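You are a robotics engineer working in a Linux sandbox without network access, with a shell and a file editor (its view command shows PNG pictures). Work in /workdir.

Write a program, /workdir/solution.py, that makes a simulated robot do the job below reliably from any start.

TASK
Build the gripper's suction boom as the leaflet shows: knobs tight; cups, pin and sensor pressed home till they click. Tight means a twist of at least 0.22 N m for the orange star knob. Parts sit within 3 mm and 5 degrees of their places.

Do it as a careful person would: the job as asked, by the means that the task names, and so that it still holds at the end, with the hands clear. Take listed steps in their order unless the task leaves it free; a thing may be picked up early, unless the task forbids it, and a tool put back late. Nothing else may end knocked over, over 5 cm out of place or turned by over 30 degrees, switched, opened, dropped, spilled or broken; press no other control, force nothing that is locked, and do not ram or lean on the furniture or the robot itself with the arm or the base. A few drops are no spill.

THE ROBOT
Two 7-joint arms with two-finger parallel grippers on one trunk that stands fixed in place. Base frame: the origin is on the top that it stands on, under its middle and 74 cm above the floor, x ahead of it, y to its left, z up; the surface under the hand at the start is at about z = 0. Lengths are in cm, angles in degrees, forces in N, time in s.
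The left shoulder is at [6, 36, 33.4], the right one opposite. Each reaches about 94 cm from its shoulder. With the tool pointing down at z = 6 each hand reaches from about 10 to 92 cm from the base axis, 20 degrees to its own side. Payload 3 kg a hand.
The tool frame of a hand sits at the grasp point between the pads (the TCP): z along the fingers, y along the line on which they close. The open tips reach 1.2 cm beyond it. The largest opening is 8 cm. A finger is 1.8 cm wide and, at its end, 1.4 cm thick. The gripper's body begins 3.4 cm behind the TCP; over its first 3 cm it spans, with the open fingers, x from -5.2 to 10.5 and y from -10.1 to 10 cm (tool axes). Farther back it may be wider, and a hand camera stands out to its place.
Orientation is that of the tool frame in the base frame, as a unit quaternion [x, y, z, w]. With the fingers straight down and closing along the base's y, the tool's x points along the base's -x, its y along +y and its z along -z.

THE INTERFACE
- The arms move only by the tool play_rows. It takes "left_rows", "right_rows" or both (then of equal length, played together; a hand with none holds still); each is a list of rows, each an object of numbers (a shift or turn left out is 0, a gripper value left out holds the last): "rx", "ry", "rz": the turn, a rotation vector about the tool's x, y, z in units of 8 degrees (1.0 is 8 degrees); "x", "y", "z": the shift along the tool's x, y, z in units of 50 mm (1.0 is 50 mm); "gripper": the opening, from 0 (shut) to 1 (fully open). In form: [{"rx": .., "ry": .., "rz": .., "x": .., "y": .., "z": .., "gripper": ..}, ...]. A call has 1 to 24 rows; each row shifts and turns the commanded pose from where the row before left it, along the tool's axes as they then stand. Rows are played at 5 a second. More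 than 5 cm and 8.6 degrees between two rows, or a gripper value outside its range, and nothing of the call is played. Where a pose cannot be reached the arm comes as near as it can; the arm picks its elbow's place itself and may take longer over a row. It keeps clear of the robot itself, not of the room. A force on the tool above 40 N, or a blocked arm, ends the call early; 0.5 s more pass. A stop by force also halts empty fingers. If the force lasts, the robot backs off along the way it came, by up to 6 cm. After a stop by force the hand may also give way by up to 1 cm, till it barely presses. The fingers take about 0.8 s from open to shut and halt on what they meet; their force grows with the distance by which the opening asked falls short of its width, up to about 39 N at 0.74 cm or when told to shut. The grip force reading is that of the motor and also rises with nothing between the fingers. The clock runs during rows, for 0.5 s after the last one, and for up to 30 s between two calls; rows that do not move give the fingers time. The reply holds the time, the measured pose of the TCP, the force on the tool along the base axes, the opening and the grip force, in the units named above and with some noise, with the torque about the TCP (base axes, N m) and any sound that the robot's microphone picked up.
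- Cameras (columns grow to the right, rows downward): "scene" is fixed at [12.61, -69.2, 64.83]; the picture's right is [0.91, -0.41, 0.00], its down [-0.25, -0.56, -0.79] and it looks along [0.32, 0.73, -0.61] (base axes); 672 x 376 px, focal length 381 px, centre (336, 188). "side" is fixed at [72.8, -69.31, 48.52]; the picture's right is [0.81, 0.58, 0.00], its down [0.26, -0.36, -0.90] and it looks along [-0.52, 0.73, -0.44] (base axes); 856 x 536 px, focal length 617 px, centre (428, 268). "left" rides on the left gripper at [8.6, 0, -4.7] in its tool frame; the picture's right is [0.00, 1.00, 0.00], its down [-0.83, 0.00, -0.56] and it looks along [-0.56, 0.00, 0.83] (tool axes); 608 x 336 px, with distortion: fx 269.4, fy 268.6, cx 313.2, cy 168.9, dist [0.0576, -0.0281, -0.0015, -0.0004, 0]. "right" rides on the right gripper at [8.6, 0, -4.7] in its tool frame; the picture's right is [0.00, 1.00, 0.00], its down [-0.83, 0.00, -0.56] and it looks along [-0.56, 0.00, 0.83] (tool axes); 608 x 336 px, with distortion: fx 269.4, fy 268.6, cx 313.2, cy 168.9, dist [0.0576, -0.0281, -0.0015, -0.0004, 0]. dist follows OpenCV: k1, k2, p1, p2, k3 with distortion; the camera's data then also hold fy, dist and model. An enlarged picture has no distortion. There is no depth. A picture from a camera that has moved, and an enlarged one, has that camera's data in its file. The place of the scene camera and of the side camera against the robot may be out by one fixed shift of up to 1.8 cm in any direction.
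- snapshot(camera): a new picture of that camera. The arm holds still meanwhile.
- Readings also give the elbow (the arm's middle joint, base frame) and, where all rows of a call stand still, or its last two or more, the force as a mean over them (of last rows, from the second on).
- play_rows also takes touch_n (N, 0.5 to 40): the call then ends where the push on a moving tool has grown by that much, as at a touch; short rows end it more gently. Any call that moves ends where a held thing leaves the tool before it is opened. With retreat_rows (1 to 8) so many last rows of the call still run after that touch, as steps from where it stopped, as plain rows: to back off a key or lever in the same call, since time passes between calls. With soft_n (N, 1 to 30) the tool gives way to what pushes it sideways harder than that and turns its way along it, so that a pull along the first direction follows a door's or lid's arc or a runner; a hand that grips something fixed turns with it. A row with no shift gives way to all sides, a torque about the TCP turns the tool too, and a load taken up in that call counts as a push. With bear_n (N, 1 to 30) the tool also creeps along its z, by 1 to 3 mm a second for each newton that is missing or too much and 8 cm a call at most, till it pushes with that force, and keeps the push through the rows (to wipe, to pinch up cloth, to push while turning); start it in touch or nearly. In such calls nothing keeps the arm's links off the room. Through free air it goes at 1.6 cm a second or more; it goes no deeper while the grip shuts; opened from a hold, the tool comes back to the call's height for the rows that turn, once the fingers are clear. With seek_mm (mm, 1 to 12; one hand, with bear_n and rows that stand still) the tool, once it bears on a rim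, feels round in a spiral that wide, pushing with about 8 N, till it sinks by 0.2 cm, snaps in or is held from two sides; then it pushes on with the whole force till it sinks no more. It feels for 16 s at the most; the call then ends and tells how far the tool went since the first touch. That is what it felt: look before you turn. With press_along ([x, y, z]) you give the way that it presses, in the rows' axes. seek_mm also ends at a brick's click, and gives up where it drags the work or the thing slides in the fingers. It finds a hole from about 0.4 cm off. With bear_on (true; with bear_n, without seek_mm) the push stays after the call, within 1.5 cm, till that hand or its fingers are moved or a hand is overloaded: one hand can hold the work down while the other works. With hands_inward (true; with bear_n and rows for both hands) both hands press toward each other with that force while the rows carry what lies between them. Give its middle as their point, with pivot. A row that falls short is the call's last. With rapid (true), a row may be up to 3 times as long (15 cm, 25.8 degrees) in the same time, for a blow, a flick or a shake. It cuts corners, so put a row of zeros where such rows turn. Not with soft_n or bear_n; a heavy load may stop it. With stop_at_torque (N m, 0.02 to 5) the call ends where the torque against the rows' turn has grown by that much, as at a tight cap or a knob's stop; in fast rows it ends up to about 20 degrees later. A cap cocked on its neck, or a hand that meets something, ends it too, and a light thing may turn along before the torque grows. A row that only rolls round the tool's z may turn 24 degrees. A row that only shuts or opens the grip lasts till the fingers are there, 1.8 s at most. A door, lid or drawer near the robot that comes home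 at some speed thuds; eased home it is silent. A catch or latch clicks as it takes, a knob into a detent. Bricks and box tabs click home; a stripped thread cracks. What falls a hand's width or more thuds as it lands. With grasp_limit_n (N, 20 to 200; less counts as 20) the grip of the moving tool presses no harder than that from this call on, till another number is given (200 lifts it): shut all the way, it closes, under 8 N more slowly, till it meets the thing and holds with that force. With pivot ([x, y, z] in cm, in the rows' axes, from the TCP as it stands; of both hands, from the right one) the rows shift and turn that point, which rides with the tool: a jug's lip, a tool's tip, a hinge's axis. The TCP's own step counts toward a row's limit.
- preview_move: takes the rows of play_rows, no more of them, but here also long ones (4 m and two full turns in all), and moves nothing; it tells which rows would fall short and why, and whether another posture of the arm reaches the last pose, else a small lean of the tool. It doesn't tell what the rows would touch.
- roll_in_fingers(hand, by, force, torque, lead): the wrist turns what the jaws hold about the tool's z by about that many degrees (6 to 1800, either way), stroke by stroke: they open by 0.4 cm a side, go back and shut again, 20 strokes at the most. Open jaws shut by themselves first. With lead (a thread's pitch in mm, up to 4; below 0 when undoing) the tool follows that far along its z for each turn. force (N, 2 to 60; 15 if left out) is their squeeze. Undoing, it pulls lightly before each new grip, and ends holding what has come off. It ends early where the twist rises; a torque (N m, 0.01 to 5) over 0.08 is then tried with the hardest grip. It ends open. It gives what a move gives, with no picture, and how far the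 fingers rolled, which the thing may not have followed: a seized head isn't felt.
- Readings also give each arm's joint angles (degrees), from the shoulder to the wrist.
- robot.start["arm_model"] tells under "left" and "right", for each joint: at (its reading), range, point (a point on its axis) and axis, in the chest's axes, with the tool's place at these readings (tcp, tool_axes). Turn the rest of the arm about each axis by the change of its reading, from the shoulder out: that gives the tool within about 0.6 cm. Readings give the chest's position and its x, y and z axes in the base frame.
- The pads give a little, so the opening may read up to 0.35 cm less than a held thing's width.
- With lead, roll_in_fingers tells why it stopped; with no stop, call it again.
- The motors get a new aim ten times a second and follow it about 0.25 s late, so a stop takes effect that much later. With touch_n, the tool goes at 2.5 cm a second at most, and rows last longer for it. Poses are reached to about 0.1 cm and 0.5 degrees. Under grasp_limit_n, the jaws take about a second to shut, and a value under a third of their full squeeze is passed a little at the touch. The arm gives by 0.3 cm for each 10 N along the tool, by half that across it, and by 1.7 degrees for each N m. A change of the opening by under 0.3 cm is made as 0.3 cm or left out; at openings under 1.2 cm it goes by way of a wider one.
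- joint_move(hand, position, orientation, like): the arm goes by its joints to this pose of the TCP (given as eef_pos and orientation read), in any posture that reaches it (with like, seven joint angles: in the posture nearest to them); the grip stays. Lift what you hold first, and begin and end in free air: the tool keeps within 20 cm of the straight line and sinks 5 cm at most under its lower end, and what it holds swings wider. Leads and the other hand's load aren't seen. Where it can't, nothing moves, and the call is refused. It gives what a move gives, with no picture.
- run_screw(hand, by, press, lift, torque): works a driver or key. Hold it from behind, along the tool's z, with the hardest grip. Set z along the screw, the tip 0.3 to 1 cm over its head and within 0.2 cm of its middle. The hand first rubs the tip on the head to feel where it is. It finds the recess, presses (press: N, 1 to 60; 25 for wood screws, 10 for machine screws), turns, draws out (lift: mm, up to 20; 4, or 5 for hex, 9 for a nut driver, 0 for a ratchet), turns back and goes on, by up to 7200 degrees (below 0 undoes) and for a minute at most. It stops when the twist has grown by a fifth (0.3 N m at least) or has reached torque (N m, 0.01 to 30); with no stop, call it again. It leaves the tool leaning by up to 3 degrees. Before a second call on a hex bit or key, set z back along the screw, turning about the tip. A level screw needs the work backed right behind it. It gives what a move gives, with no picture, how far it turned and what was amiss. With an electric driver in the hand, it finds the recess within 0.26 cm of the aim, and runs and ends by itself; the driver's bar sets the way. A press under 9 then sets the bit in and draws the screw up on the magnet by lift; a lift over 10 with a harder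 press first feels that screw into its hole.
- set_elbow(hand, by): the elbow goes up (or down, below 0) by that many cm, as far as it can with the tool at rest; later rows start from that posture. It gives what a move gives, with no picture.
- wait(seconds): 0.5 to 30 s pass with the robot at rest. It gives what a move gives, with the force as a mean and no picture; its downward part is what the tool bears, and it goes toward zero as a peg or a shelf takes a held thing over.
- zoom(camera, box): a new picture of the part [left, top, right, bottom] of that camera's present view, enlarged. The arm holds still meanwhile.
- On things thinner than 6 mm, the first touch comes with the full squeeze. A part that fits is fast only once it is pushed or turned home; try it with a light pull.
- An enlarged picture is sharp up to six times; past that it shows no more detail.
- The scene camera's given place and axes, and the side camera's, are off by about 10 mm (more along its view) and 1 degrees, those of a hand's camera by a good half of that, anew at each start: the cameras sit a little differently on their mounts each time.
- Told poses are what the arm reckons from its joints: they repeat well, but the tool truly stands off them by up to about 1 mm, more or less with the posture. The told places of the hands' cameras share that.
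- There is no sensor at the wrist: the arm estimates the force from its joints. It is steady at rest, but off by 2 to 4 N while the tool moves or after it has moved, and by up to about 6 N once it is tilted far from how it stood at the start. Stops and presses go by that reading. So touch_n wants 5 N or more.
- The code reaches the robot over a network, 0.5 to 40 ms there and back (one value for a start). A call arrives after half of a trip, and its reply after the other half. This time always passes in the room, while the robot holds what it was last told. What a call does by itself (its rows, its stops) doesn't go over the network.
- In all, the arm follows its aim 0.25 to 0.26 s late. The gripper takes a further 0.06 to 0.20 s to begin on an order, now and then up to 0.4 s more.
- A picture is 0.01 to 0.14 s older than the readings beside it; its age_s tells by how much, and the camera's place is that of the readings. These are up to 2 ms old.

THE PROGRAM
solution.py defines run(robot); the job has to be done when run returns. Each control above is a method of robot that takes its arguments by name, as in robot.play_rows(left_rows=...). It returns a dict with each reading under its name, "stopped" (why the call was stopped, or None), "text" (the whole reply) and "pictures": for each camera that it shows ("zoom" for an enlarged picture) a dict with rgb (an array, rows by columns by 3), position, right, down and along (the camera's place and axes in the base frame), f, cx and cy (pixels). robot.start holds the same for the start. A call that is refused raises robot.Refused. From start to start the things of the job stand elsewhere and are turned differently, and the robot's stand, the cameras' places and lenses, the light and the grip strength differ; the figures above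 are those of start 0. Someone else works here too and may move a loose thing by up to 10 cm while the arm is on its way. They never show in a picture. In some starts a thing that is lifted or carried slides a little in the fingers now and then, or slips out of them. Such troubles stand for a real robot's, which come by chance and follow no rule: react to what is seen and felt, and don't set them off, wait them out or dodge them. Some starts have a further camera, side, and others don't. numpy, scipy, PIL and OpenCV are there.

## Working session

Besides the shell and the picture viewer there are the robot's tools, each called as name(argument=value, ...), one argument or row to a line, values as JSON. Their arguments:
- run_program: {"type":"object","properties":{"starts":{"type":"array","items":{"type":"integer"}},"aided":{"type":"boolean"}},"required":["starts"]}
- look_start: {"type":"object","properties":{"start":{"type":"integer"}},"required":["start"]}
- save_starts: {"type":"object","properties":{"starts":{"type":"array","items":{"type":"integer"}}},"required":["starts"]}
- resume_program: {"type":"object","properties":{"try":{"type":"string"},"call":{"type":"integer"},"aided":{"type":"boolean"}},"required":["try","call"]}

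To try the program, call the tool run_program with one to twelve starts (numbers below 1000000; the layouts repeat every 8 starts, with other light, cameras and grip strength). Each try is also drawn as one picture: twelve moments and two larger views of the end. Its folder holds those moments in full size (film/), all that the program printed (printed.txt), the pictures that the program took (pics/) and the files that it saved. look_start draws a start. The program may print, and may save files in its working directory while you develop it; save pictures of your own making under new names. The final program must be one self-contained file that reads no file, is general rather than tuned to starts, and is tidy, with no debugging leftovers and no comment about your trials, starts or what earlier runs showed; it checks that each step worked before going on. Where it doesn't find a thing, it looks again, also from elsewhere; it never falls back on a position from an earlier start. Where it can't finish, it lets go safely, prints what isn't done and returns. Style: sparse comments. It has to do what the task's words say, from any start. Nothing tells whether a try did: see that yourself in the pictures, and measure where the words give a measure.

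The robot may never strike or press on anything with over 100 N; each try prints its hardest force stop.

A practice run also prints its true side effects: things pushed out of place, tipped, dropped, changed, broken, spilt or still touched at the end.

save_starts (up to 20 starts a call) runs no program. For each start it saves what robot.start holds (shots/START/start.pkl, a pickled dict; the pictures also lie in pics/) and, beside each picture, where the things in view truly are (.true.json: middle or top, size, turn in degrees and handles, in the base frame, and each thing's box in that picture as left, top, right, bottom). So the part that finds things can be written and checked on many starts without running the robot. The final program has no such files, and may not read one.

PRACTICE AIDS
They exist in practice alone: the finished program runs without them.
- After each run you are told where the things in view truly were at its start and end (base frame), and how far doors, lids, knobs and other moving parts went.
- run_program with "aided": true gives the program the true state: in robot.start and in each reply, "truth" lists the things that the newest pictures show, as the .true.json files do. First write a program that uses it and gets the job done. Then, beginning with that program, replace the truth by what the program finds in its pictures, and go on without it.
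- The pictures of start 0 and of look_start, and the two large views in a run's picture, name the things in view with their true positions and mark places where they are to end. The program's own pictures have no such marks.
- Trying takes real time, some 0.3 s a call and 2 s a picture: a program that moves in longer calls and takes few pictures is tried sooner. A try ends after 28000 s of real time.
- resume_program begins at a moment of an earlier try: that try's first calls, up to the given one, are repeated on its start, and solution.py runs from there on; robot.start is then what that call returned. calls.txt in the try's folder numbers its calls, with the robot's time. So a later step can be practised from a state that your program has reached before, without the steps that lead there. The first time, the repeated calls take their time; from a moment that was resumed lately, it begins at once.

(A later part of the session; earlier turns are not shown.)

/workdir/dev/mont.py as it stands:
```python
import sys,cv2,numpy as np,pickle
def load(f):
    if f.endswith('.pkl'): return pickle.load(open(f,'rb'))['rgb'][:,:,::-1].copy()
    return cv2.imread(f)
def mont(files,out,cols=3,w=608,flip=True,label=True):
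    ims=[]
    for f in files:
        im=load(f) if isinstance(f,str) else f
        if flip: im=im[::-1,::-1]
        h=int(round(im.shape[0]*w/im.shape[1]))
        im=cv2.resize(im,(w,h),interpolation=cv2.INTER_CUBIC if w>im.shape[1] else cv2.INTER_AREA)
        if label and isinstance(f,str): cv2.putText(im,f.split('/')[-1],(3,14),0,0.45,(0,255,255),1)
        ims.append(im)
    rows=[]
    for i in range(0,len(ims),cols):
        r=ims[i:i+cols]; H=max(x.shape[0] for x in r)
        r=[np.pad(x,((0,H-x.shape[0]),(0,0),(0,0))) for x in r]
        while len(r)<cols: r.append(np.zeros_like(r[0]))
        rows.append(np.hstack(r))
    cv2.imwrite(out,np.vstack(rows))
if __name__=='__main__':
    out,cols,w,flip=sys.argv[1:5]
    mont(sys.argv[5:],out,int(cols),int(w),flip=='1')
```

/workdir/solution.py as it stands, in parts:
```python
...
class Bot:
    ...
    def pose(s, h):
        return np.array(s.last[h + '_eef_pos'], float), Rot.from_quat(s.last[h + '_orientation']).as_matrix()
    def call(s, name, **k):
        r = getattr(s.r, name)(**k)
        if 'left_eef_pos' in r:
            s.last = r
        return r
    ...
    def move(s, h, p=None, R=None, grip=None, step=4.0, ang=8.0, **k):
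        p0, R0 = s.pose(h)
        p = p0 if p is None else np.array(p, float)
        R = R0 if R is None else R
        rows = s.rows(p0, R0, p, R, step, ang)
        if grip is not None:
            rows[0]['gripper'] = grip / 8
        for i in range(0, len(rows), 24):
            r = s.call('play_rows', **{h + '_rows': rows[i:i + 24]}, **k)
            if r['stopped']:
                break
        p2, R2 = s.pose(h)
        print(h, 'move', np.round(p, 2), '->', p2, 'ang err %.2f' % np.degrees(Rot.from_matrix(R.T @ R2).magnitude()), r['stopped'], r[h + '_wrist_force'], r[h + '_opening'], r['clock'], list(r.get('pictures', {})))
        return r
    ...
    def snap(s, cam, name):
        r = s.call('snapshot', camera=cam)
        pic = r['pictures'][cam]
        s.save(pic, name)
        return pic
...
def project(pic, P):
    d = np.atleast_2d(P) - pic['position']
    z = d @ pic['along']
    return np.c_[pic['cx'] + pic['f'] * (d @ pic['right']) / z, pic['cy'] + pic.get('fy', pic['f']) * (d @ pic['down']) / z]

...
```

run_program(
  starts=[0,1,2,3,4,5,6,7],
  aided=true,
)

```text
start 0: the program ran to its end; ended at 32 s after 39 calls; force stops 0; side effects: none; picture: runs/004_start0/film.png
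truly, at the start (base frame, cm): black cup arm middle [29.5, 30.5, 3.7], turned -88.0 degrees; yellow stem spring middle [41.3, 29.7, 1.7], turned -90.0 degrees; black cup arm middle [29.9, 38.3, 3.7], turned -87.0 degrees; yellow stem spring middle [40.6, 36.3, 1.7], turned -73.0 degrees; black cup arm middle [40.3, 50.4, 3.7], turned -60.0 degrees; yellow stem spring middle [44.6, 39.7, 1.7], turned -78.0 degrees; red locator block middle [26.0, -28.3, 1.5], turned -91.0 degrees; blue bellows cup middle [43.0, -19.0, 2.9], turned -90.0 degrees; blue bellows cup middle [43.0, -27.0, 2.9], turned -90.0 degrees; blue bellows cup middle [43.0, -35.0, 2.9], turned -90.0 degrees; tall locating pin middle [26.0, -37.0, 5.6], turned -90.0 degrees; orange-tipped sensor middle [32.0, -37.0, 4.6], turned -90.0 degrees; orange star knob middle [45.7, 20.9, 1.2], turned -68.0 degrees; orange star knob middle [38.1, -1.1, 1.2], turned -70.0 degrees; orange star knob middle [38.9, 16.4, 1.2], turned -90.0 degrees; orange star knob middle [47.0, 9.4, 1.2], turned -112.0 degrees
truly, at the end (base frame, cm): black cup arm middle [29.5, 30.5, 3.7], turned -88.0 degrees; yellow stem spring middle [41.3, 29.7, 1.7], turned -90.0 degrees; black cup arm middle [29.9, 38.3, 3.7], turned -87.0 degrees; yellow stem spring middle [40.6, 36.3, 1.7], turned -73.0 degrees; black cup arm middle [40.3, 50.4, 3.7], turned -60.0 degrees; yellow stem spring middle [44.6, 39.7, 1.7], turned -78.0 degrees; red locator block middle [26.0, -28.3, 1.5], turned -91.0 degrees; blue bellows cup middle [43.0, -19.0, 2.9], turned -90.0 degrees; blue bellows cup middle [43.0, -27.0, 2.9], turned -90.0 degrees; blue bellows cup middle [43.0, -35.0, 2.9], turned -90.0 degrees; tall locating pin middle [26.0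, -37.0, 5.6], turned -90.0 degrees; orange-tipped sensor middle [32.0, -37.0, 4.6], turned -90.0 degrees; orange star knob middle [45.7, 20.9, 1.2], turned -68.0 degrees; orange star knob middle [38.1, -1.1, 1.2], turned -70.0 degrees; orange star knob middle [38.9, 16.4, 1.2], turned -90.0 degrees; orange star knob middle [47.0, 9.4, 1.2], turned -112.0 degrees
ches the last pose)", 'left hand would fall short': "row 6, 7, 8, 9 (row 6: the arm would meet the robot's body; short by 1.3 cm and 9.0 degrees; another posture of the arm reaches the last pose)", 'pictures': {}}
[12, 51.4, 3] 0 0 {'stopped': None, 'text': "left hand would fall short: row 3, 4, 5, 6, 7, 8, 9 (row 3: the arm would meet the robot's body; short by 0.8 cm and 0.0 degrees; no clear posture reaches the last pose from here; it does with the tool turned by [-30.0, 0.0, 0.0] degrees about the base axes)", 'left hand would fall short': "row 3, 4, 5, 6, 7, 8, 9 (row 3: the arm would meet the robot's body; short by 0.8 cm and 0.0 degrees; no clear posture reaches the last pose from here; it does with the tool turned by [-30.0, 0.0, 0.0] degrees about the base axes)", 'pictures': {}}
[12, 51.4, 3] 170 0 {'stopped': None, 'text': "left hand would fall short: row 3, 4, 5, 6, 7, 8, 9 (row 3: the arm would meet the robot's body; short by 0.8 cm and 3.0 degrees; no clear posture reaches the last pose from here; it does with the tool turned by [-30.0, 5.0, 0.0] degrees about the base axes)", 'left hand would fall short': "row 3, 4, 5, 6, 7, 8, 9 (row 3: the arm would meet the robot's body; short by 0.8 cm and 3.0 degrees; no clear posture reaches the last pose from here; it does with the tool turned by [-30.0, 5.0, 0.0] degrees about the base axes)", 'pictures': {}}
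[21.7, 30, 3] 0 0 {'stopped': None, 'text': 'left hand would fall short: row 4, 5, 6 (row 4: joint 4 at its end (1 is at the shoulder); short by 3.2 cm and 0.0 degrees; no clear posture reaches the last pose from here; it does with the tool turned by [0.0, 30.0, 0.0] degrees about the base axes)', 'left hand would fall short': 'row 4, 5, 6 (row 4: joint 4 at its end (1 is at the shoulder); short by 3.2 cm and 0.0 degrees; no clear posture reaches the last pose from here; it does with the tool turned by [0.0, 30.0, 0.0] degrees about the base axes)', 'pictures': {}}
[21.7, 30, 3] 180 0 {'stopped': None, 'text': 'left hand would fall short: row 6, 7, 8, 9 (row 6: joint 4 at its end (1 is at the shoulder); short by 3.1 cm and 20.0 degrees; another posture of the arm reaches the last pose)', 'left hand would fall short': 'row 6, 7, 8, 9 (row 6: joint 4 at its end (1 is at the shoulder); short by 3.1 cm and 20.0 degrees; another posture of the arm reaches the last pose)', 'pictures': {}}
[29, 30.5, 3] 0 0 {'stopped': None, 'text': 'every row is in reach', 'every row is in reach': '', 'pictures': {}}

start 1: the program ran to its end; ended at 8 s after 6 calls; force stops 0; side effects: none; picture: runs/004_start1/film.png
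truly, at the start (base frame, cm): black cup arm middle [26.8, 48.5, 3.7], turned -79.0 degrees; yellow stem spring middle [35.2, 40.4, 1.7], turned -66.0 degrees; black cup arm middle [12.0, 51.4, 3.7], turned -98.0 degrees; yellow stem spring middle [35.3, 46.1, 1.7], turned -71.0 degrees; black cup arm middle [20.0, 60.3, 3.7], turned -61.0 degrees; yellow stem spring middle [35.6, 60.7, 1.7], turned -94.0 degrees; red locator block middle [24.0, -10.5, 1.5], turned -114.0 degrees; blue bellows cup middle [38.0, -4.0, 2.9], turned -90.0 degrees; blue bellows cup middle [38.0, -12.0, 2.9], turned -90.0 degrees; blue bellows cup middle [38.0, -20.0, 2.9], turned -90.0 degrees; tall locating pin middle [21.0, -22.0, 5.6], turned -90.0 degrees; orange-tipped sensor middle [27.0, -22.0, 4.6], turned -90.0 degrees; orange star knob middle [39.1, 33.3, 1.2], turned -100.0 degrees; orange star knob middle [29.1, 15.1, 1.2], turned -127.0 degrees; orange star knob middle [32.4, 31.9, 1.2], turned -70.0 degrees; orange star knob middle [32.4, 5.8, 1.2], turned -121.0 degrees
truly, at the end (base frame, cm): black cup arm middle [26.8, 48.5, 3.7], turned -79.0 degrees; yellow stem spring middle [35.2, 40.4, 1.7], turned -66.0 degrees; black cup arm middle [12.0, 51.4, 3.7], turned -98.0 degrees; yellow stem spring middle [35.3, 46.1, 1.7], turned -71.0 degrees; black cup arm middle [20.0, 60.3, 3.7], turned -61.0 degrees; yellow stem spring middle [35.6, 60.7, 1.7], turned -94.0 degrees; red locator block middle [24.0, -10.5, 1.5], turned -114.0 degrees; blue bellows cup middle [38.0, -4.0, 2.9], turned -90.0 degrees; blue bellows cup middle [38.0, -12.0, 2.9], turned -90.0 degrees; blue bellows cup middle [38.0, -20.0, 2.9], turned -90.0 degrees; tall locating pin middle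 [21.0, -22.0, 5.6], turned -90.0 degrees; orange-tipped sensor middle [27.0, -22.0, 4.6], turned -90.0 degrees; orange star knob middle [39.1, 33.3, 1.2], turned -100.0 degrees; orange star knob middle [29.1, 15.1, 1.2], turned -127.0 degrees; orange star knob middle [32.4, 31.9, 1.2], turned -70.0 degrees; orange star knob middle [32.4, 5.8, 1.2], turned -121.0 degrees
right move [ 45. -35.  35.] -> [ 44.95 -34.98  34.93] ang err 0.11 None [2.0, -1.1, -1.0] 8.0 2.9 []
left move [42.  3. 32.] -> [41.96  2.95 32.04] ang err 0.12 None [0.4, 0.5, -0.5] 8.0 5.8 []
left move [35.  3. 35.] -> [35.01  3.05 35.01] ang err 0.38 None [2.2, 0.4, -1.3] 8.0 7.7 []

start 2: the program ran to its end; ended at 6 s after 6 calls; force stops 0; side effects: none; picture: runs/004_start2/film.png
truly, at the start (base frame, cm): black cup arm middle [29.2, 33.1, 3.7], turned -96.0 degrees; yellow stem spring middle [50.0, 24.2, 1.7], turned -117.0 degrees; black cup arm middle [24.5, 40.8, 3.7], turned -93.0 degrees; yellow stem spring middle [48.3, 33.0, 1.7], turned -63.0 degrees; black cup arm middle [34.3, 49.0, 3.7], turned -103.0 degrees; yellow stem spring middle [47.5, 42.1, 1.7], turned -62.0 degrees; red locator block middle [28.7, -28.5, 1.5], turned -85.0 degrees; blue bellows cup middle [43.0, -19.0, 2.9], turned -90.0 degrees; blue bellows cup middle [43.0, -27.0, 2.9], turned -90.0 degrees; blue bellows cup middle [43.0, -35.0, 2.9], turned -90.0 degrees; tall locating pin middle [26.0, -37.0, 5.6], turned -90.0 degrees; orange-tipped sensor middle [32.0, -37.0, 4.6], turned -90.0 degrees; orange star knob middle [36.7, 9.4, 1.2], turned -123.0 degrees; orange star knob middle [44.0, 12.4, 1.2], turned -106.0 degrees; orange star knob middle [38.8, 0.6, 1.2], turned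 -110.0 degrees; orange star knob middle [36.6, -7.3, 1.2], turned -126.0 degrees
truly, at the end (base frame, cm): black cup arm middle [29.2, 33.1, 3.7], turned -96.0 degrees; yellow stem spring middle [50.0, 24.2, 1.7], turned -117.0 degrees; black cup arm middle [24.5, 40.8, 3.7], turned -93.0 degrees; yellow stem spring middle [48.3, 33.0, 1.7], turned -63.0 degrees; black cup arm middle [34.3, 49.0, 3.7], turned -103.0 degrees; yellow stem spring middle [47.5, 42.1, 1.7], turned -62.0 degrees; red locator block middle [28.7, -28.5, 1.5], turned -85.0 degrees; blue bellows cup middle [43.0, -19.0, 2.9], turned -90.0 degrees; blue bellows cup middle [43.0, -27.0, 2.9], turned -90.0 degrees; blue bellows cup middle [43.0, -35.0, 2.9], turned -90.0 degrees; tall locating pin middle [26.0, -37.0, 5.6], turned -90.0 degrees; orange-tipped sensor middle [32.0, -37.0, 4.6], turned -90.0 degrees; orange star knob middle [36.7, 9.4, 1.2], turned -123.0 degrees; orange star knob middle [44.0, 12.4, 1.2], turned -106.0 degrees; orange star knob middle [38.8, 0.6, 1.2], turned -110.0 degrees; orange star knob middle [36.6, -7.3, 1.2], turned -126.0 degrees
right move [ 45. -35.  35.] -> [ 44.95 -34.97  35.01] ang err 0.28 None [0.4, -0.1, -0.1] 8.0 1.7 []
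left move [42.  3. 32.] -> [42.    3.02 32.05] ang err 0.12 None [-1.2, 1.7, 0.4] 8.0 3.5 []
left move [35.  3. 35.] -> [34.96  2.98 35.01] ang err 0.23 None [0.3, 2.4, 0.0] 8.0 5.5 []

start 3: the program ran to its end; ended at 8 s after 6 calls; force stops 0; side effects: none; picture: runs/004_start3/film.png
truly, at the start (base frame, cm): black cup arm middle [30.3, 40.5, 3.7], turned -93.0 degrees; yellow stem spring middle [46.1, 37.7, 1.7], turned -50.0 degrees; black cup arm middle [25.5, 50.2, 3.7], turned -94.0 degrees; yellow stem spring middle [34.1, 46.9, 1.7], turned -63.0 degrees; black cup arm middle [31.4, 58.1, 3.7], turned -64.0 degrees; yellow stem spring middle [40.6, 54.6, 1.7], turned -107.0 degrees; red locator block middle [15.3, -15.1, 1.5], turned -105.0 degrees; blue bellows cup middle [43.0, -9.0, 2.9], turned -90.0 degrees; blue bellows cup middle [43.0, -17.0, 2.9], turned -90.0 degrees; blue bellows cup middle [43.0, -25.0, 2.9], turned -90.0 degrees; tall locating pin middle [26.0, -27.0, 5.6], turned -90.0 degrees; orange-tipped sensor middle [32.0, -27.0, 4.6], turned -90.0 degrees; orange star knob middle [35.3, 24.3, 1.2], turned -90.0 degrees; orange star knob middle [42.4, 26.4, 1.2], turned -52.0 degrees; orange star knob middle [45.8, 20.2, 1.2], turned -69.0 degrees; orange star knob middle [46.4, 10.3, 1.2], turned -108.0 degrees
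truly, at the end (base frame, cm): black cup arm middle [30.3, 40.5, 3.7], turned -93.0 degrees; yellow stem spring middle [46.1, 37.7, 1.7], turned -50.0 degrees; black cup arm middle [25.5, 50.2, 3.7], turned -94.0 degrees; yellow stem spring middle [34.1, 46.9, 1.7], turned -63.0 degrees; black cup arm middle [31.4, 58.1, 3.7], turned -64.0 degrees; yellow stem spring middle [40.6, 54.6, 1.7], turned -107.0 degrees; red locator block middle [15.3, -15.1, 1.5], turned -105.0 degrees; blue bellows cup middle [43.0, -9.0, 2.9], turned -90.0 degrees; blue bellows cup middle [43.0, -17.0, 2.9], turned -90.0 degrees; blue bellows cup middle [43.0, -25.0, 2.9], turned -90.0 degrees; tall locating pin middle [26.0, -27.0, 5.6], turned -90.0 degrees; orange-tipped sensor middle [32.0, -27.0, 4.6], turned -90.0 degrees; orange star knob middle [35.3, 24.3, 1.2], turned -90.0 degrees; orange star knob middle [42.4, 26.4, 1.2], turned -52.0 degrees; orange star knob middle [45.8, 20.2, 1.2], turned -69.0 degrees; orange star knob middle [46.4, 10.3, 1.2], turned -108.0 degrees
right move [ 45. -35.  35.] -> [ 44.93 -35.03  35.06] ang err 0.11 None [1.1, 3.3, -0.2] 7.99 2.9 []
left move [42.  3. 32.] -> [41.95  2.96 31.93] ang err 0.35 None [0.1, -1.2, 0.4] 7.99 6.0 []
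left move [35.  3. 35.] -> [35.03  3.   35.14] ang err 0.43 None [3.0, -2.0, 0.5] 7.99 8.0 []

start 4: the program ran to its end; ended at 7 s after 6 calls; force stops 0; side effects: none; picture: runs/004_start4/film.png
truly, at the start (base frame, cm): black cup arm middle [25.9, 38.2, 3.7], turned -96.0 degrees; yellow stem spring middle [42.8, 29.1, 1.7], turned -74.0 degrees; black cup arm middle [29.2, 44.0, 3.7], turned -90.0 degrees; yellow stem spring middle [35.6, 35.2, 1.7], turned -80.0 degrees; black cup arm middle [19.2, 49.9, 3.7], turned -97.0 degrees; yellow stem spring middle [40.9, 38.5, 1.7], turned -127.0 degrees; red locator block middle [26.1, -22.2, 1.5], turned -111.0 degrees; blue bellows cup middle [43.0, -14.0, 2.9], turned -90.0 degrees; blue bellows cup middle [43.0, -22.0, 2.9], turned -90.0 degrees; blue bellows cup middle [43.0, -30.0, 2.9], turned -90.0 degrees; tall locating pin middle [26.0, -32.0, 5.6], turned -90.0 degrees; orange-tipped sensor middle [32.0, -32.0, 4.6], turned -90.0 degrees; orange star knob middle [38.1, 16.6, 1.2], turned -110.0 degrees; orange star knob middle [38.8, 5.2, 1.2], turned -73.0 degrees; orange star knob middle [41.2, 22.8, 1.2], turned -118.0 degrees; orange star knob middle [33.9, -1.9, 1.2], turned -117.0 degrees
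truly, at the end (base frame, cm): black cup arm middle [25.9, 38.2, 3.7], turned -96.0 degrees; yellow stem spring middle [42.8, 29.1, 1.7], turned -74.0 degrees; black cup arm middle [29.2, 44.0, 3.7], turned -90.0 degrees; yellow stem spring middle [35.6, 35.2, 1.7], turned -80.0 degrees; black cup arm middle [19.2, 49.9, 3.7], turned -97.0 degrees; yellow stem spring middle [40.9, 38.5, 1.7], turned -127.0 degrees; red locator block middle [26.1, -22.2, 1.5], turned -111.0 degrees; blue bellows cup middle [43.0, -14.0, 2.9], turned -90.0 degrees; blue bellows cup middle [43.0, -22.0, 2.9], turned -90.0 degrees; blue bellows cup middle [43.0, -30.0, 2.9], turned -90.0 degrees; tall locating pin middle [26.0, -32.0, 5.6], turned -90.0 degrees; orange-tipped sensor middle [32.0, -32.0, 4.6], turned -90.0 degrees; orange star knob middle [38.1, 16.6, 1.2], turned -110.0 degrees; orange star knob middle [38.8, 5.2, 1.2], turned -73.0 degrees; orange star knob middle [41.2, 22.8, 1.2], turned -118.0 degrees; orange star knob middle [33.9, -1.9, 1.2], turned -117.0 degrees
right move [ 45. -35.  35.] -> [ 45.05 -34.93  35.05] ang err 0.00 None [-0.4, 0.8, 0.9] 7.99 2.7 []
left move [42.  3. 32.] -> [41.93  2.94 32.01] ang err 0.23 None [0.6, 2.0, 0.4] 7.99 4.6 []
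left move [35.  3. 35.] -> [35.09  3.06 34.99] ang err 0.25 None [-0.1, 0.6, -0.4] 7.99 6.7 []

start 5: the program ran to its end; ended at 6 s after 6 calls; force stops 0; side effects: none; picture: runs/004_start5/film.png
truly, at the start (base frame, cm): black cup arm middle [17.7, 21.8, 3.7], turned -59.0 degrees; yellow stem spring middle [39.2, 21.0, 1.7], turned -70.0 degrees; black cup arm middle [30.6, 22.5, 3.7], turned -90.0 degrees; yellow stem spring middle [45.6, 18.6, 1.7], turned -88.0 degrees; black cup arm middle [35.7, 40.3, 3.7], turned -96.0 degrees; yellow stem spring middle [32.1, 34.8, 1.7], turned -59.0 degrees; red locator block middle [28.1, -38.5, 1.5], turned -96.0 degrees; blue bellows cup middle [43.0, -29.0, 2.9], turned -90.0 degrees; blue bellows cup middle [43.0, -37.0, 2.9], turned -90.0 degrees; blue bellows cup middle [43.0, -45.0, 2.9], turned -90.0 degrees; tall locating pin middle [26.0, -47.0, 5.6], turned -90.0 degrees; orange-tipped sensor middle [32.0, -47.0, 4.6], turned -90.0 degrees; orange star knob middle [41.5, 12.4, 1.2], turned -113.0 degrees; orange star knob middle [37.1, -4.5, 1.2], turned -93.0 degrees; orange star knob middle [43.2, 2.2, 1.2], turned -56.0 degrees; orange star knob middle [43.5, -9.4, 1.2], turned -110.0 degrees
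truly, at the end (base frame, cm): black cup arm middle [17.7, 21.8, 3.7], turned -59.0 degrees; yellow stem spring middle [39.2, 21.0, 1.7], turned -70.0 degrees; black cup arm middle [30.6, 22.5, 3.7], turned -90.0 degrees; yellow stem spring middle [45.6, 18.6, 1.7], turned -88.0 degrees; black cup arm middle [35.7, 40.3, 3.7], turned -96.0 degrees; yellow stem spring middle [32.1, 34.8, 1.7], turned -59.0 degrees; red locator block middle [28.1, -38.5, 1.5], turned -96.0 degrees; blue bellows cup middle [43.0, -29.0, 2.9], turned -90.0 degrees; blue bellows cup middle [43.0, -37.0, 2.9], turned -90.0 degrees; blue bellows cup middle [43.0, -45.0, 2.9], turned -90.0 degrees; tall locating pin middle [26.0, -47.0, 5.6], turned -90.0 degrees; orange-tipped sensor middle [32.0, -47.0, 4.6], turned -90.0 degrees; orange star knob middle [41.5, 12.4, 1.2], turned -113.0 degrees; orange star knob middle [37.1, -4.5, 1.2], turned -93.0 degrees; orange star knob middle [43.2, 2.2, 1.2], turned -56.0 degrees; orange star knob middle [43.5, -9.4, 1.2], turned -110.0 degrees
right move [ 45. -35.  35.] -> [ 44.98 -35.04  34.95] ang err 0.11 None [0.4, 1.8, -1.4] 7.99 1.5 []
left move [42.  3. 32.] -> [41.99  2.99 32.01] ang err 0.27 None [0.8, 0.6, 1.6] 7.99 3.4 []
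left move [35.  3. 35.] -> [35.07  3.04 35.01] ang err 0.35 None [-0.8, -0.1, 0.8] 7.99 6.1 []

start 6: the program ran to its end; ended at 5 s after 6 calls; force stops 0; side effects: none; picture: runs/004_start6/film.png
truly, at the start (base frame, cm): black cup arm middle [17.4, 19.3, 3.7], turned -123.0 degrees; yellow stem spring middle [43.0, 18.6, 1.7], turned -92.0 degrees; black cup arm middle [30.5, 23.6, 3.7], turned -68.0 degrees; yellow stem spring middle [46.7, 27.1, 1.7], turned -101.0 degrees; black cup arm middle [31.8, 34.4, 3.7], turned -79.0 degrees; yellow stem spring middle [51.8, 28.9, 1.7], turned -115.0 degrees; red locator block middle [32.3, -33.4, 1.5], turned -88.0 degrees; blue bellows cup middle [43.0, -29.0, 2.9], turned -90.0 degrees; blue bellows cup middle [43.0, -37.0, 2.9], turned -90.0 degrees; blue bellows cup middle [43.0, -45.0, 2.9], turned -90.0 degrees; tall locating pin middle [26.0, -47.0, 5.6], turned -90.0 degrees; orange-tipped sensor middle [32.0, -47.0, 4.6], turned -90.0 degrees; orange star knob middle [34.1, -3.4, 1.2], turned -84.0 degrees; orange star knob middle [42.3, 6.7, 1.2], turned -87.0 degrees; orange star knob middle [39.9, -6.1, 1.2], turned -92.0 degrees; orange star knob middle [45.7, -5.9, 1.2], turned -115.0 degrees
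truly, at the end (base frame, cm): black cup arm middle [17.4, 19.3, 3.7], turned -123.0 degrees; yellow stem spring middle [43.0, 18.6, 1.7], turned -92.0 degrees; black cup arm middle [30.5, 23.6, 3.7], turned -68.0 degrees; yellow stem spring middle [46.7, 27.1, 1.7], turned -101.0 degrees; black cup arm middle [31.8, 34.4, 3.7], turned -79.0 degrees; yellow stem spring middle [51.8, 28.9, 1.7], turned -115.0 degrees; red locator block middle [32.3, -33.4, 1.5], turned -88.0 degrees; blue bellows cup middle [43.0, -29.0, 2.9], turned -90.0 degrees; blue bellows cup middle [43.0, -37.0, 2.9], turned -90.0 degrees; blue bellows cup middle [43.0, -45.0, 2.9], turned -90.0 degrees; tall locating pin middle [26.0, -47.0, 5.6], turned -90.0 degrees; orange-tipped sensor middle [32.0, -47.0, 4.6], turned -90.0 degrees; orange star knob middle [34.1, -3.4, 1.2], turned -84.0 degrees; orange star knob middle [42.3, 6.7, 1.2], turned -87.0 degrees; orange star knob middle [39.9, -6.1, 1.2], turned -92.0 degrees; orange star knob middle [45.7, -5.9, 1.2], turned -115.0 degrees
right move [ 45. -35.  35.] -> [ 44.95 -35.02  34.97] ang err 0.23 None [-0.5, -0.8, 0.7] 8.0 1.4 []
left move [42.  3. 32.] -> [41.94  2.96 31.97] ang err 0.27 None [0.9, 0.5, 0.7] 8.0 3.5 []
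left move [35.  3. 35.] -> [35.14  3.06 35.07] ang err 0.37 None [0.8, -0.9, -1.2] 8.0 5.4 []

start 7: the program ran to its end; ended at 5 s after 6 calls; force stops 0; side effects: none; picture: runs/004_start7/film.png
truly, at the start (base frame, cm): black cup arm middle [21.7, 30.0, 3.7], turned -91.0 degrees; yellow stem spring middle [38.8, 27.3, 1.7], turned -87.0 degrees; black cup arm middle [25.1, 39.1, 3.7], turned -93.0 degrees; yellow stem spring middle [49.7, 36.0, 1.7], turned -117.0 degrees; black cup arm middle [31.6, 46.8, 3.7], turned -64.0 degrees; yellow stem spring middle [47.1, 30.4, 1.7], turned -76.0 degrees; red locator block middle [28.5, -27.2, 1.5], turned -68.0 degrees; blue bellows cup middle [43.0, -19.0, 2.9], turned -90.0 degrees; blue bellows cup middle [43.0, -27.0, 2.9], turned -90.0 degrees; blue bellows cup middle [43.0, -35.0, 2.9], turned -90.0 degrees; tall locating pin middle [26.0, -37.0, 5.6], turned -90.0 degrees; orange-tipped sensor middle [32.0, -37.0, 4.6], turned -90.0 degrees; orange star knob middle [42.2, 22.7, 1.2], turned -82.0 degrees; orange star knob middle [33.6, 14.2, 1.2], turned -71.0 degrees; orange star knob middle [36.4, 7.8, 1.2], turned -97.0 degrees; orange star knob middle [36.8, -7.4, 1.2], turned -116.0 degrees
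truly, at the end (base frame, cm): black cup arm middle [21.7, 30.0, 3.7], turned -91.0 degrees; yellow stem spring middle [38.8, 27.3, 1.7], turned -87.0 degrees; black cup arm middle [25.1, 39.1, 3.7], turned -93.0 degrees; yellow stem spring middle [49.7, 36.0, 1.7], turned -117.0 degrees; black cup arm middle [31.6, 46.8, 3.7], turned -64.0 degrees; yellow stem spring middle [47.1, 30.4, 1.7], turned -76.0 degrees; red locator block middle [28.5, -27.2, 1.5], turned -68.0 degrees; blue bellows cup middle [43.0, -19.0, 2.9], turned -90.0 degrees; blue bellows cup middle [43.0, -27.0, 2.9], turned -90.0 degrees; blue bellows cup middle [43.0, -35.0, 2.9], turned -90.0 degrees; tall locating pin middle [26.0, -37.0, 5.6], turned -90.0 degrees; orange-tipped sensor middle [32.0, -37.0, 4.6], turned -90.0 degrees; orange star knob middle [42.2, 22.7, 1.2], turned -82.0 degrees; orange star knob middle [33.6, 14.2, 1.2], turned -71.0 degrees; orange star knob middle [36.4, 7.8, 1.2], turned -97.0 degrees; orange star knob middle [36.8, -7.4, 1.2], turned -116.0 degrees
right move [ 45. -35.  35.] -> [ 45.04 -34.96  35.02] ang err 0.11 None [2.4, 0.6, -0.2] 8.0 1.5 []
left move [42.  3. 32.] -> [41.94  2.96 31.95] ang err 0.18 None [-2.0, 2.1, -0.3] 8.0 3.2 []
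left move [35.  3. 35.] -> [35.07  3.11 35.13] ang err 0.54 None [-0.6, 1.6, 0.8] 8.0 5.3 []
```

```bash
cd /workdir; cut -c1-330 runs/004_start0/printed.txt | head -34; python3 dev/mont.py tmp/a.png 4 456 1 runs/004_start?/a.pkl runs/004_start?/c.pkl;  python3 dev/mont.py tmp/b.png 2 800 1 runs/004_start0/g?.pkl
```

```text
right move [ 45. -35.  35.] -> [ 44.99 -35.08  34.95] ang err 0.16 None [-0.9, -1.2, 1.8] 8.01 1.9 []
left move [42.  3. 32.] -> [41.98  2.98 31.99] ang err 0.18 None [1.0, -0.2, -0.2] 8.01 4.0 []
left move [35.  3. 35.] -> [34.98  2.93 35.08] ang err 0.19 None [-0.1, 0.0, 0.2] 8.01 6.0 []
zero [35.0, 2.94, 35.07] [-0.001, 0.966, 0.002, -0.258]
zero [34.99, 2.94, 35.07] [-0.001, 0.966, 0.002, -0.258]
zero [35.0, 2.94, 35.07] [-0.001, 0.966, 0.002, -0.258]
zero [35.0, 2.94, 35.07] [-0.001, 0.966, 0.002, -0.258]
0.5mm [35.02, 3.08, 34.97] [-0.001, 0.966, 0.002, -0.258]
0.5mm [35.03, 3.12, 35.01] [-0.001, 0.966, 0.002, -0.258]
0.5mm [35.03, 3.12, 35.01] [-0.001, 0.966, 0.002, -0.258]
0.5mm [34.99, 3.21, 35.0] [-0.002, 0.966, 0.002, -0.258]
0.5mm [34.99, 3.19, 35.0] [-0.001, 0.966, 0.002, -0.258]
0.5mm [35.03, 3.28, 34.99] [-0.001, 0.966, 0.002, -0.258]
8cm [35.01, 11.32, 35.03] [-0.002, 0.966, 0.0, -0.258]
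8cm [34.96, 3.26, 35.07] [-0.001, 0.966, 0.004, -0.258]
8cm [34.98, 11.28, 35.09] [-0.002, 0.966, -0.001, -0.258]
8cm [34.96, 3.27, 35.02] [-0.001, 0.966, 0.004, -0.258]
8cm [34.94, 11.29, 35.03] [-0.002, 0.966, 0.0, -0.258]
8cm [34.98, 3.25, 35.07] [-0.001, 0.966, 0.004, -0.258]
left move [42. 20. 25.] -> [42.04 19.99 24.9 ] ang err 0.76 None [-0.8, -0.9, -0.3] 8.01 20.2 []
right move [ 42. -10.  18.] -> [ 42.01 -10.04  18.03] ang err 0.32 None [0.1, -2.4, 0.8] 8.01 23.3 []
left move [42. 20. 25.] -> [41.98 20.03 24.99] ang err 0.23 None [-0.4, 0.0, -0.3] 8.01 26.3 []
left move [42. 20. 25.] -> [41.98 20.   24.96] ang err 130.75 None [0.2, -0.3, -0.8] 0.0 28.2 []
left move [42. 30. 20.] -> [42.02 30.02 19.92] ang err 0.71 None [-0.1, -0.2, 0.0] 0.0 32.3 []
[25, 38, 3] 0 0 {'stopped': None, 'text': "left hand would fall short: row 4, 5, 6 (row 4: the arm would meet the robot's body; short by 1.3 cm and 0.0 degrees; no clear posture reaches the last pose from here; it does with the tool turned by [0.0, 15.0, 0.0] degrees about the base axes)", 'left hand would fall short': "row 4, 5
[25, 38, 3] 0 -30 {'stopped': None, 'text': 'every row is in reach', 'every row is in reach': '', 'pictures': {}}
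[25, 38, 3] 180 0 {'stopped': None, 'text': "left hand would fall short: row 6, 7, 8, 9 (row 6: the arm would meet the robot's body; short by 1.3 cm and 9.0 degrees; another posture of the arm reaches the last pose)", 'left hand would fall short': "row 6, 7, 8, 9 (row 6: the arm would meet the robot's body; short by 1.3 cm and 9
[12, 51.4, 3] 0 0 {'stopped': None, 'text': "left hand would fall short: row 3, 4, 5, 6, 7, 8, 9 (row 3: the arm would meet the robot's body; short by 0.8 cm and 0.0 degrees; no clear posture reaches the last pose from here; it does with the tool turned by [-30.0, 0.0, 0.0] degrees about the base axes)", 'left hand would fall sh
[12, 51.4, 3] 170 0 {'stopped': None, 'text': "left hand would fall short: row 3, 4, 5, 6, 7, 8, 9 (row 3: the arm would meet the robot's body; short by 0.8 cm and 3.0 degrees; no clear posture reaches the last pose from here; it does with the tool turned by [-30.0, 5.0, 0.0] degrees about the base axes)", 'left hand would fall 
[21.7, 30, 3] 0 0 {'stopped': None, 'text': 'left hand would fall short: row 4, 5, 6 (row 4: joint 4 at its end (1 is at the shoulder); short by 3.2 cm and 0.0 degrees; no clear posture reaches the last pose from here; it does with the tool turned by [0.0, 30.0, 0.0] degrees about the base axes)', 'left hand would fall short': '
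[21.7, 30, 3] 180 0 {'stopped': None, 'text': 'left hand would fall short: row 6, 7, 8, 9 (row 6: joint 4 at its end (1 is at the shoulder); short by 3.1 cm and 20.0 degrees; another posture of the arm reaches the last pose)', 'left hand would fall short': 'row 6, 7, 8, 9 (row 6: joint 4 at its end (1 is at the shoulder); short 
[29, 30.5, 3] 0 0 {'stopped': None, 'text': 'every row is in reach', 'every row is in reach': '', 'pictures': {}}
```

View /workdir/tmp/a.png

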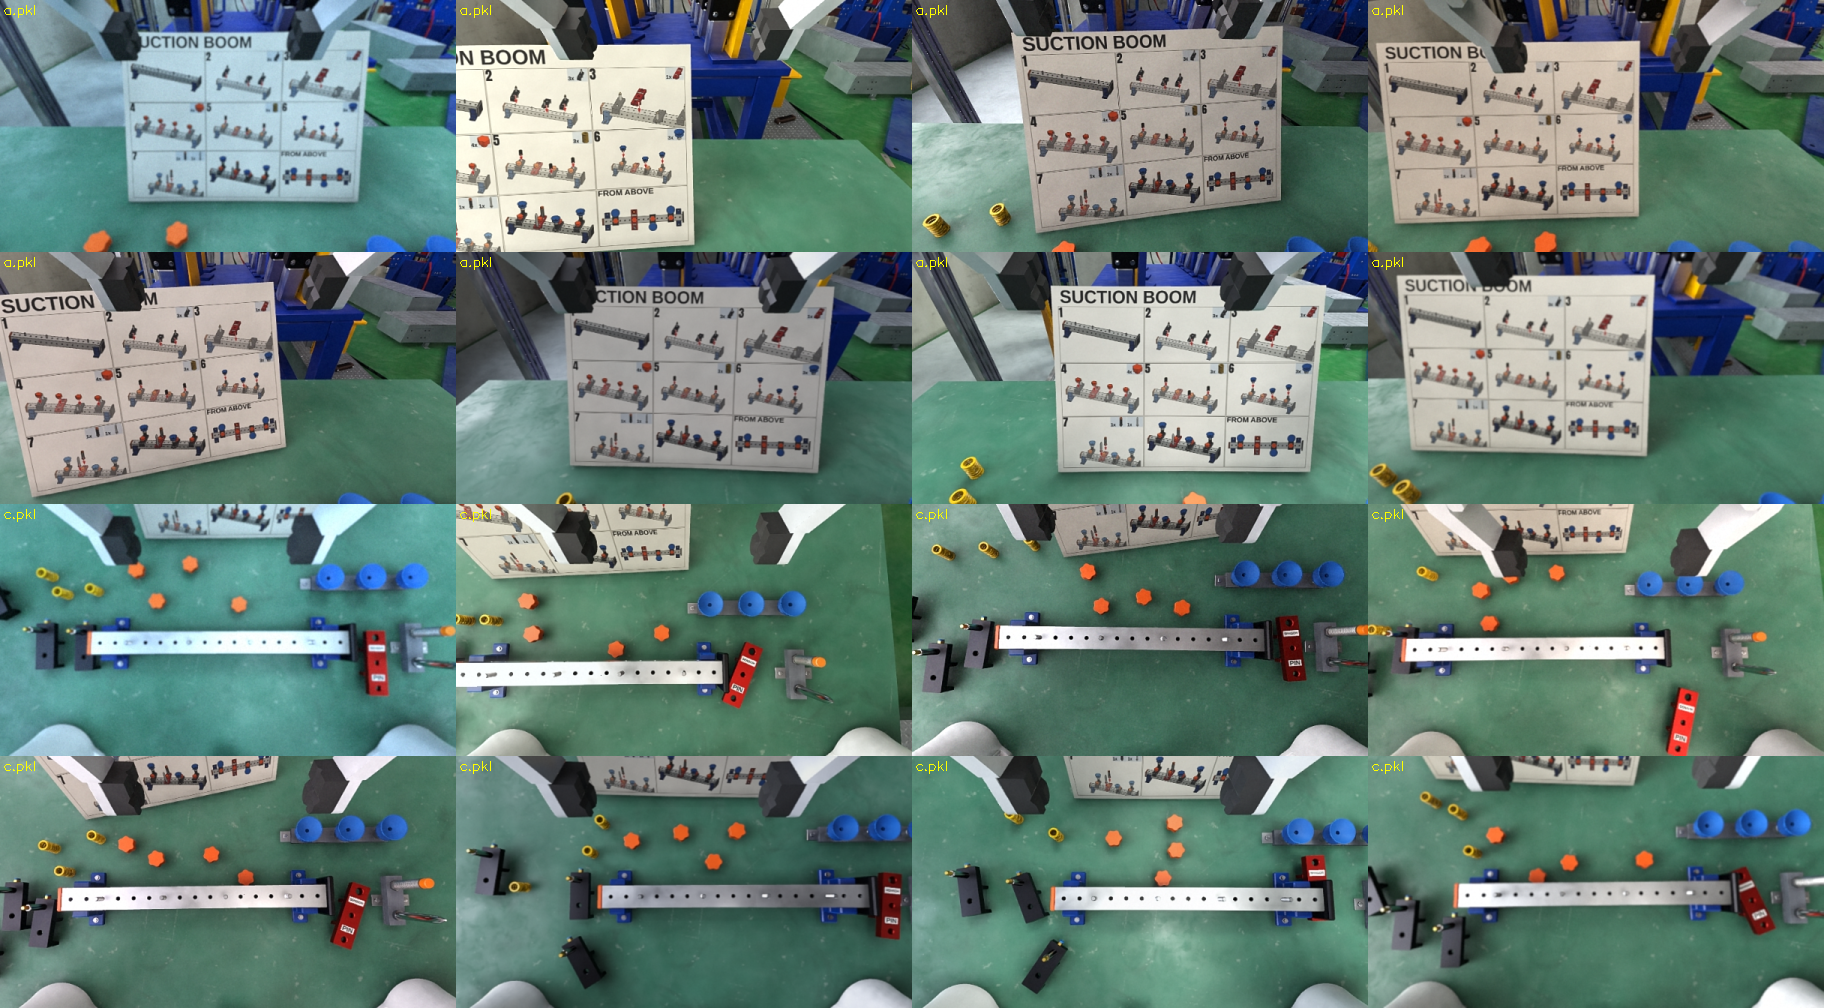

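View /workdir/tmp/b.png

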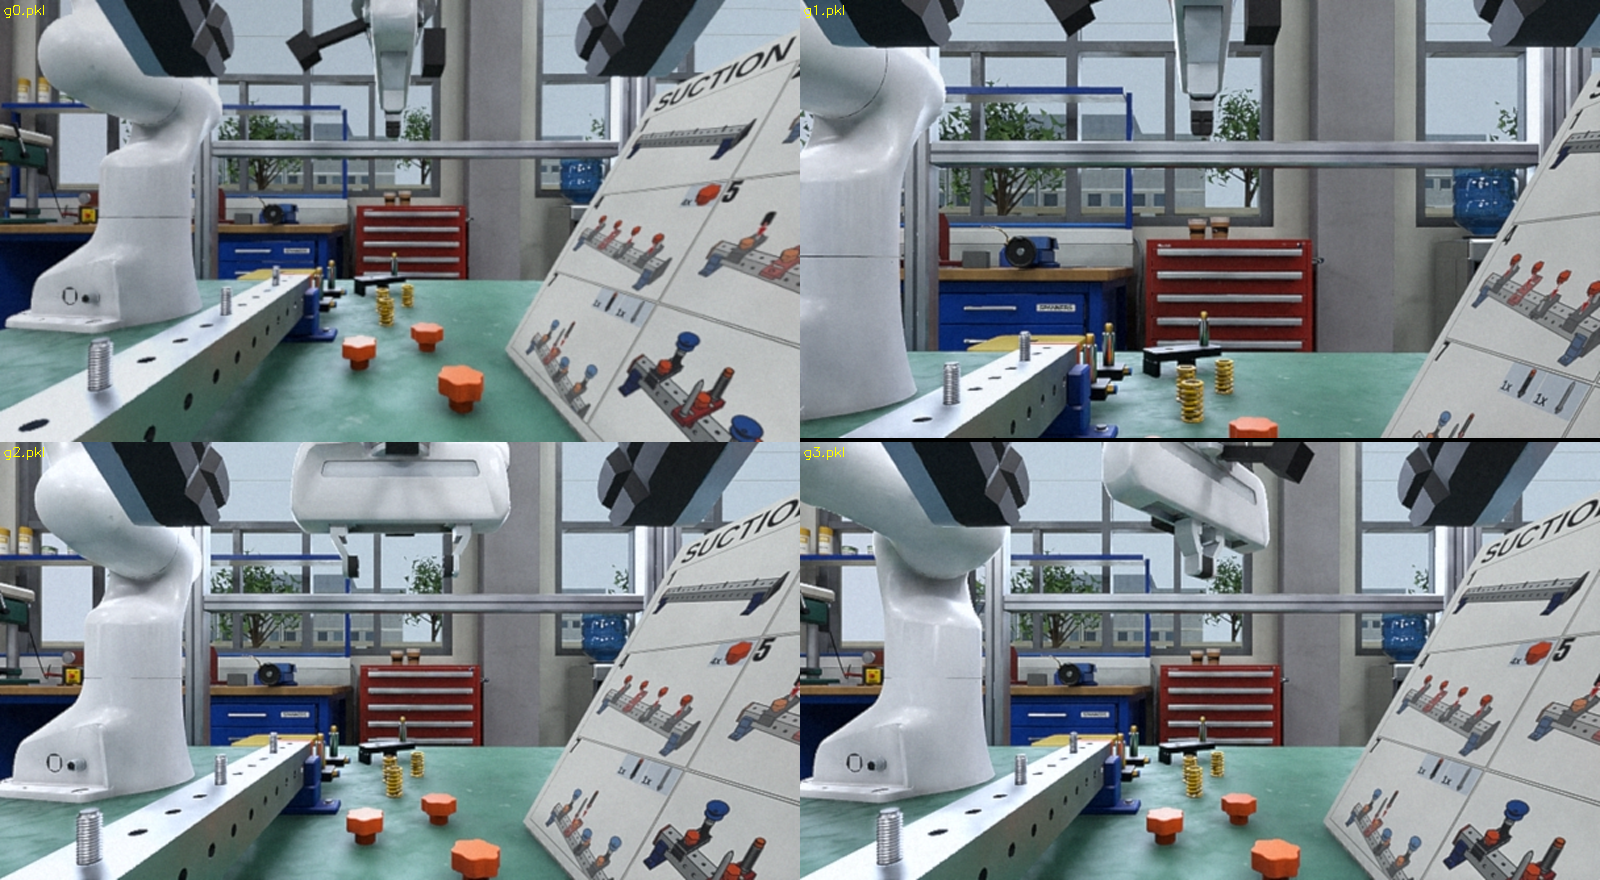

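```bash
cd /workdir; cat > dev/base.py <<'EOF'
import math, pickle, time
import numpy as np
import cv2
from scipy.spatial.transform import Rotation as Rot

DOWN = np.diag([-1.0, 1.0, -1.0])
CAM_AT = np.array([8.6, 0, -4.7])
CAM_AX = np.array([[0, 1., 0], [-0.8266, 0, -0.5627], [-0.5627, 0, 0.8266]]).T
LOG = open('log.txt', 'w')
def log(*a):
    print(*a, file=LOG, flush=True)

def down(yaw=0.0, pitch=0.0, roll=0.0):
    return Rot.from_euler('ZYX', [yaw, -pitch, roll], degrees=True).as_matrix() @ DOWN

def angle(A, B):
    return np.degrees(Rot.from_matrix(A.T @ B).magnitude())

class Bot:
    def __init__(s, robot):
        s.r = robot
        s.last = robot.start
        s.cmd = {h: s.pose(h) for h in ('left', 'right')}
    def pose(s, h):
        return np.array(s.last[h + '_eef_pos'], float), Rot.from_quat(s.last[h + '_orientation']).as_matrix()
    def call(s, name, **k):
        r = getattr(s.r, name)(**k)
        if 'left_eef_pos' in r:
            s.last = r
        return r
    def rows(s, p0, R0, p1, R1, step=4.0, ang=8.0):
        rv = Rot.from_matrix(R0.T @ R1).as_rotvec()
        n = max(1, math.ceil(np.linalg.norm(p1 - p0) / step), math.ceil(np.degrees(np.linalg.norm(rv)) / ang))
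        out = []
        R = R0
        dR = Rot.from_rotvec(rv / n).as_matrix()
        for i in range(n):
            d = R.T @ (p1 - p0) / n / 5
            w = np.degrees(rv) / n / 8
            out.append(dict(x=d[0], y=d[1], z=d[2], rx=w[0], ry=w[1], rz=w[2]))
            R = R @ dR
        return [{k: float(v) for k, v in r.items()} for r in out]
    def report(s, h, tag, r):
        p2, R2 = s.pose(h)
        extra = {k: v for k, v in r.items() if not k.startswith(('left_', 'right_', 'chest', 'left joints', 'right joints')) and k not in ('text', 'truth', 'pictures', 'clock', 'stopped')}
        log(r['clock'], h, tag, '->', p2, 'aerr %.2f' % angle(s.cmd[h][1], R2), r['stopped'], 'F', r[h + '_wrist_force'], 'T', r[h + '_torque'], 'op', r[h + '_opening'], r[h + '_grip_force'], r[h + '_joint angles'], extra)
    def move(s, h, p=None, R=None, grip=None, step=4.0, ang=8.0, still=1, **k):
        p0, R0 = s.cmd[h]
        p = p0 if p is None else np.array(p, float)
        R = R0 if R is None else R
        rows = s.rows(p0, R0, p, R, step, ang) + [dict(x=0.0)] * still
        if grip is not None:
            rows[0]['gripper'] = grip / 8
        for i in range(0, len(rows), 24):
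            r = s.call('play_rows', **{h + '_rows': rows[i:i + 24]}, **k)
            if r['stopped']:
                break
        s.cmd[h] = (p, R)
        s.report(h, 'move %s %s' % (np.round(p, 2), k), r)
        p2, R2 = s.pose(h)
        if r['stopped'] or np.linalg.norm(p2 - p) > 0.5 or angle(R, R2) > 2:
            s.cmd[h] = (p2, R2)
        return r
    def save(s, pic, name):
        pickle.dump(pic, open(name + '.pkl', 'wb'))
    def snap(s, cam, name):
        r = s.call('snapshot', camera=cam)
        pic = r['pictures'][cam]
        s.save(pic, name)
        return pic
    def zoom(s, cam, box, name):
        r = s.call('zoom', camera=cam, box=[int(b) for b in box])
        pic = r['pictures']['zoom']
        pic['last'] = {k: v for k, v in s.last.items() if k not in ('pictures', 'text')}
        pic['hand'] = cam
        s.save(pic, name)
        return pic
    def view(s, h, P, dist, yaw, pitch, roll=0):
        R = down(yaw, pitch, roll)
        return s.move(h, np.array(P, float) - R @ (CAM_AX[:, 2] * dist + CAM_AT), R, still=2)

def project(pic, P):
    d = np.atleast_2d(P) - pic['position']
    z = d @ pic['along']
    return np.c_[pic['cx'] + pic['f'] * (d @ pic['right']) / z, pic['cy'] + pic.get('fy', pic['f']) * (d @ pic['down']) / z]

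def zoom_at(b, cam, P, half, name):
    pic = dict(b.r.start['pictures'][cam])
    if cam in ('left', 'right'):
        p, R = b.pose(cam)
        pic['position'] = p + R @ CAM_AT
        pic['right'], pic['down'], pic['along'] = (R @ CAM_AX).T
    H, W = pic['rgb'].shape[:2]
    u, v = project(pic, np.array(P, float))[0]
    w = half * pic['f'] / ((np.array(P) - pic['position']) @ pic['along'])
    h = w * H / W
    return b.zoom(cam, [max(0, u - w), max(0, v - h), min(W, u + w), min(H, v + h)], name)
EOF
cat dev/base.py > solution.py; cat >> solution.py <<'EOF'

def run(robot):
    b = Bot(robot)
    b.move('right', [45, -40, 32])
    n = 0
    for h, P in (('left', [30, 6, 7]), ('right', [30, -6, 7])):
        sg = 1 if h == 'left' else -1
        for d, yaw, pit, rol in [(28, 0, -34, 0), (20, 0, -20, 0), (24, 45 * sg, -15, 0), (24, 0, -30, 20), (24, -45 * sg, -10, 0), (24, -90 * sg, 0, 0), (24, -135 * sg, -10, 0), (24, -170 * sg, -10, 0), (24, -90 * sg, -34, 0), (24, 0, -30, -20)]:
            b.view(h, P, d, yaw, pit, rol)
            zoom_at(b, h, P, 16, f'cal_{h}_{n:02d}'); n += 1
        b.move(h, [45, 40 * sg, 32], down())
    # hands
    for h, o, sg in (('right', 'left', 1), ('left', 'right', -1)):
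        b.move(o, [42, 17 * sg, 22], down(0, 0), grip=8)
        b.move(h, [42, -7 * sg, 16], down(90 * sg, 56), still=2)
        zoom_at(b, h, [40, 17 * sg, 27], 16, f'hand_{o}_0')
        zoom_at(b, h, [42, 17 * sg, 23], 5.5, f'hand_{o}_0b')
        b.move(o, None, down(90 * sg, 0), still=2)
        zoom_at(b, h, [42, 17 * sg, 27], 16, f'hand_{o}_1')
        zoom_at(b, h, [42, 17 * sg, 23], 6.5, f'hand_{o}_1b')
        b.move(o, None, down(90 * sg, 0), grip=0, still=6)
        zoom_at(b, h, [42, 17 * sg, 23], 5.5, f'hand_{o}_2b')
        b.zoom(o, [200, 210, 420, 336], f'own_{o}_0')
        b.move(o, None, down(0, 0), grip=8)
        b.move(h, [42, -25 * sg, 28], down(), still=2)
EOF
```

```text
(no output)
```

run_program(
  starts=[0],
)

```text
start 0: the program ran to its end; ended at 90 s after 67 calls; force stops 0; side effects: none; picture: runs/005_start0/film.png
truly, at the start (base frame, cm): black cup arm middle [29.5, 30.5, 3.7], turned -88.0 degrees; yellow stem spring middle [41.3, 29.7, 1.7], turned -90.0 degrees; black cup arm middle [29.9, 38.3, 3.7], turned -87.0 degrees; yellow stem spring middle [40.6, 36.3, 1.7], turned -73.0 degrees; black cup arm middle [40.3, 50.4, 3.7], turned -60.0 degrees; yellow stem spring middle [44.6, 39.7, 1.7], turned -78.0 degrees; red locator block middle [26.0, -28.3, 1.5], turned -91.0 degrees; blue bellows cup middle [43.0, -19.0, 2.9], turned -90.0 degrees; blue bellows cup middle [43.0, -27.0, 2.9], turned -90.0 degrees; blue bellows cup middle [43.0, -35.0, 2.9], turned -90.0 degrees; tall locating pin middle [26.0, -37.0, 5.6], turned -90.0 degrees; orange-tipped sensor middle [32.0, -37.0, 4.6], turned -90.0 degrees; orange star knob middle [45.7, 20.9, 1.2], turned -68.0 degrees; orange star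 knob middle [38.1, -1.1, 1.2], turned -70.0 degrees; orange star knob middle [38.9, 16.4, 1.2], turned -90.0 degrees; orange star knob middle [47.0, 9.4, 1.2], turned -112.0 degrees
truly, at the end (base frame, cm): black cup arm middle [29.5, 30.5, 3.7], turned -88.0 degrees; yellow stem spring middle [41.3, 29.7, 1.7], turned -90.0 degrees; black cup arm middle [29.9, 38.3, 3.7], turned -87.0 degrees; yellow stem spring middle [40.6, 36.3, 1.7], turned -73.0 degrees; black cup arm middle [40.3, 50.4, 3.7], turned -60.0 degrees; yellow stem spring middle [44.6, 39.7, 1.7], turned -78.0 degrees; red locator block middle [26.0, -28.3, 1.5], turned -91.0 degrees; blue bellows cup middle [43.0, -19.0, 2.9], turned -90.0 degrees; blue bellows cup middle [43.0, -27.0, 2.9], turned -90.0 degrees; blue bellows cup middle [43.0, -35.0, 2.9], turned -90.0 degrees; tall locating pin middle [26.0, -37.0, 5.6], turned -90.0 degrees; orange-tipped sensor middle [32.0, -37.0, 4.6], turned -90.0 degrees; orange star knob middle [45.7, 20.9, 1.2], turned -68.0 degrees; orange star knob middle [38.1, -1.1, 1.2], turned -70.0 degrees; orange star knob middle [38.9, 16.4, 1.2], turned -90.0 degrees; orange star knob middle [47.0, 9.4, 1.2], turned -112.0 degrees
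```

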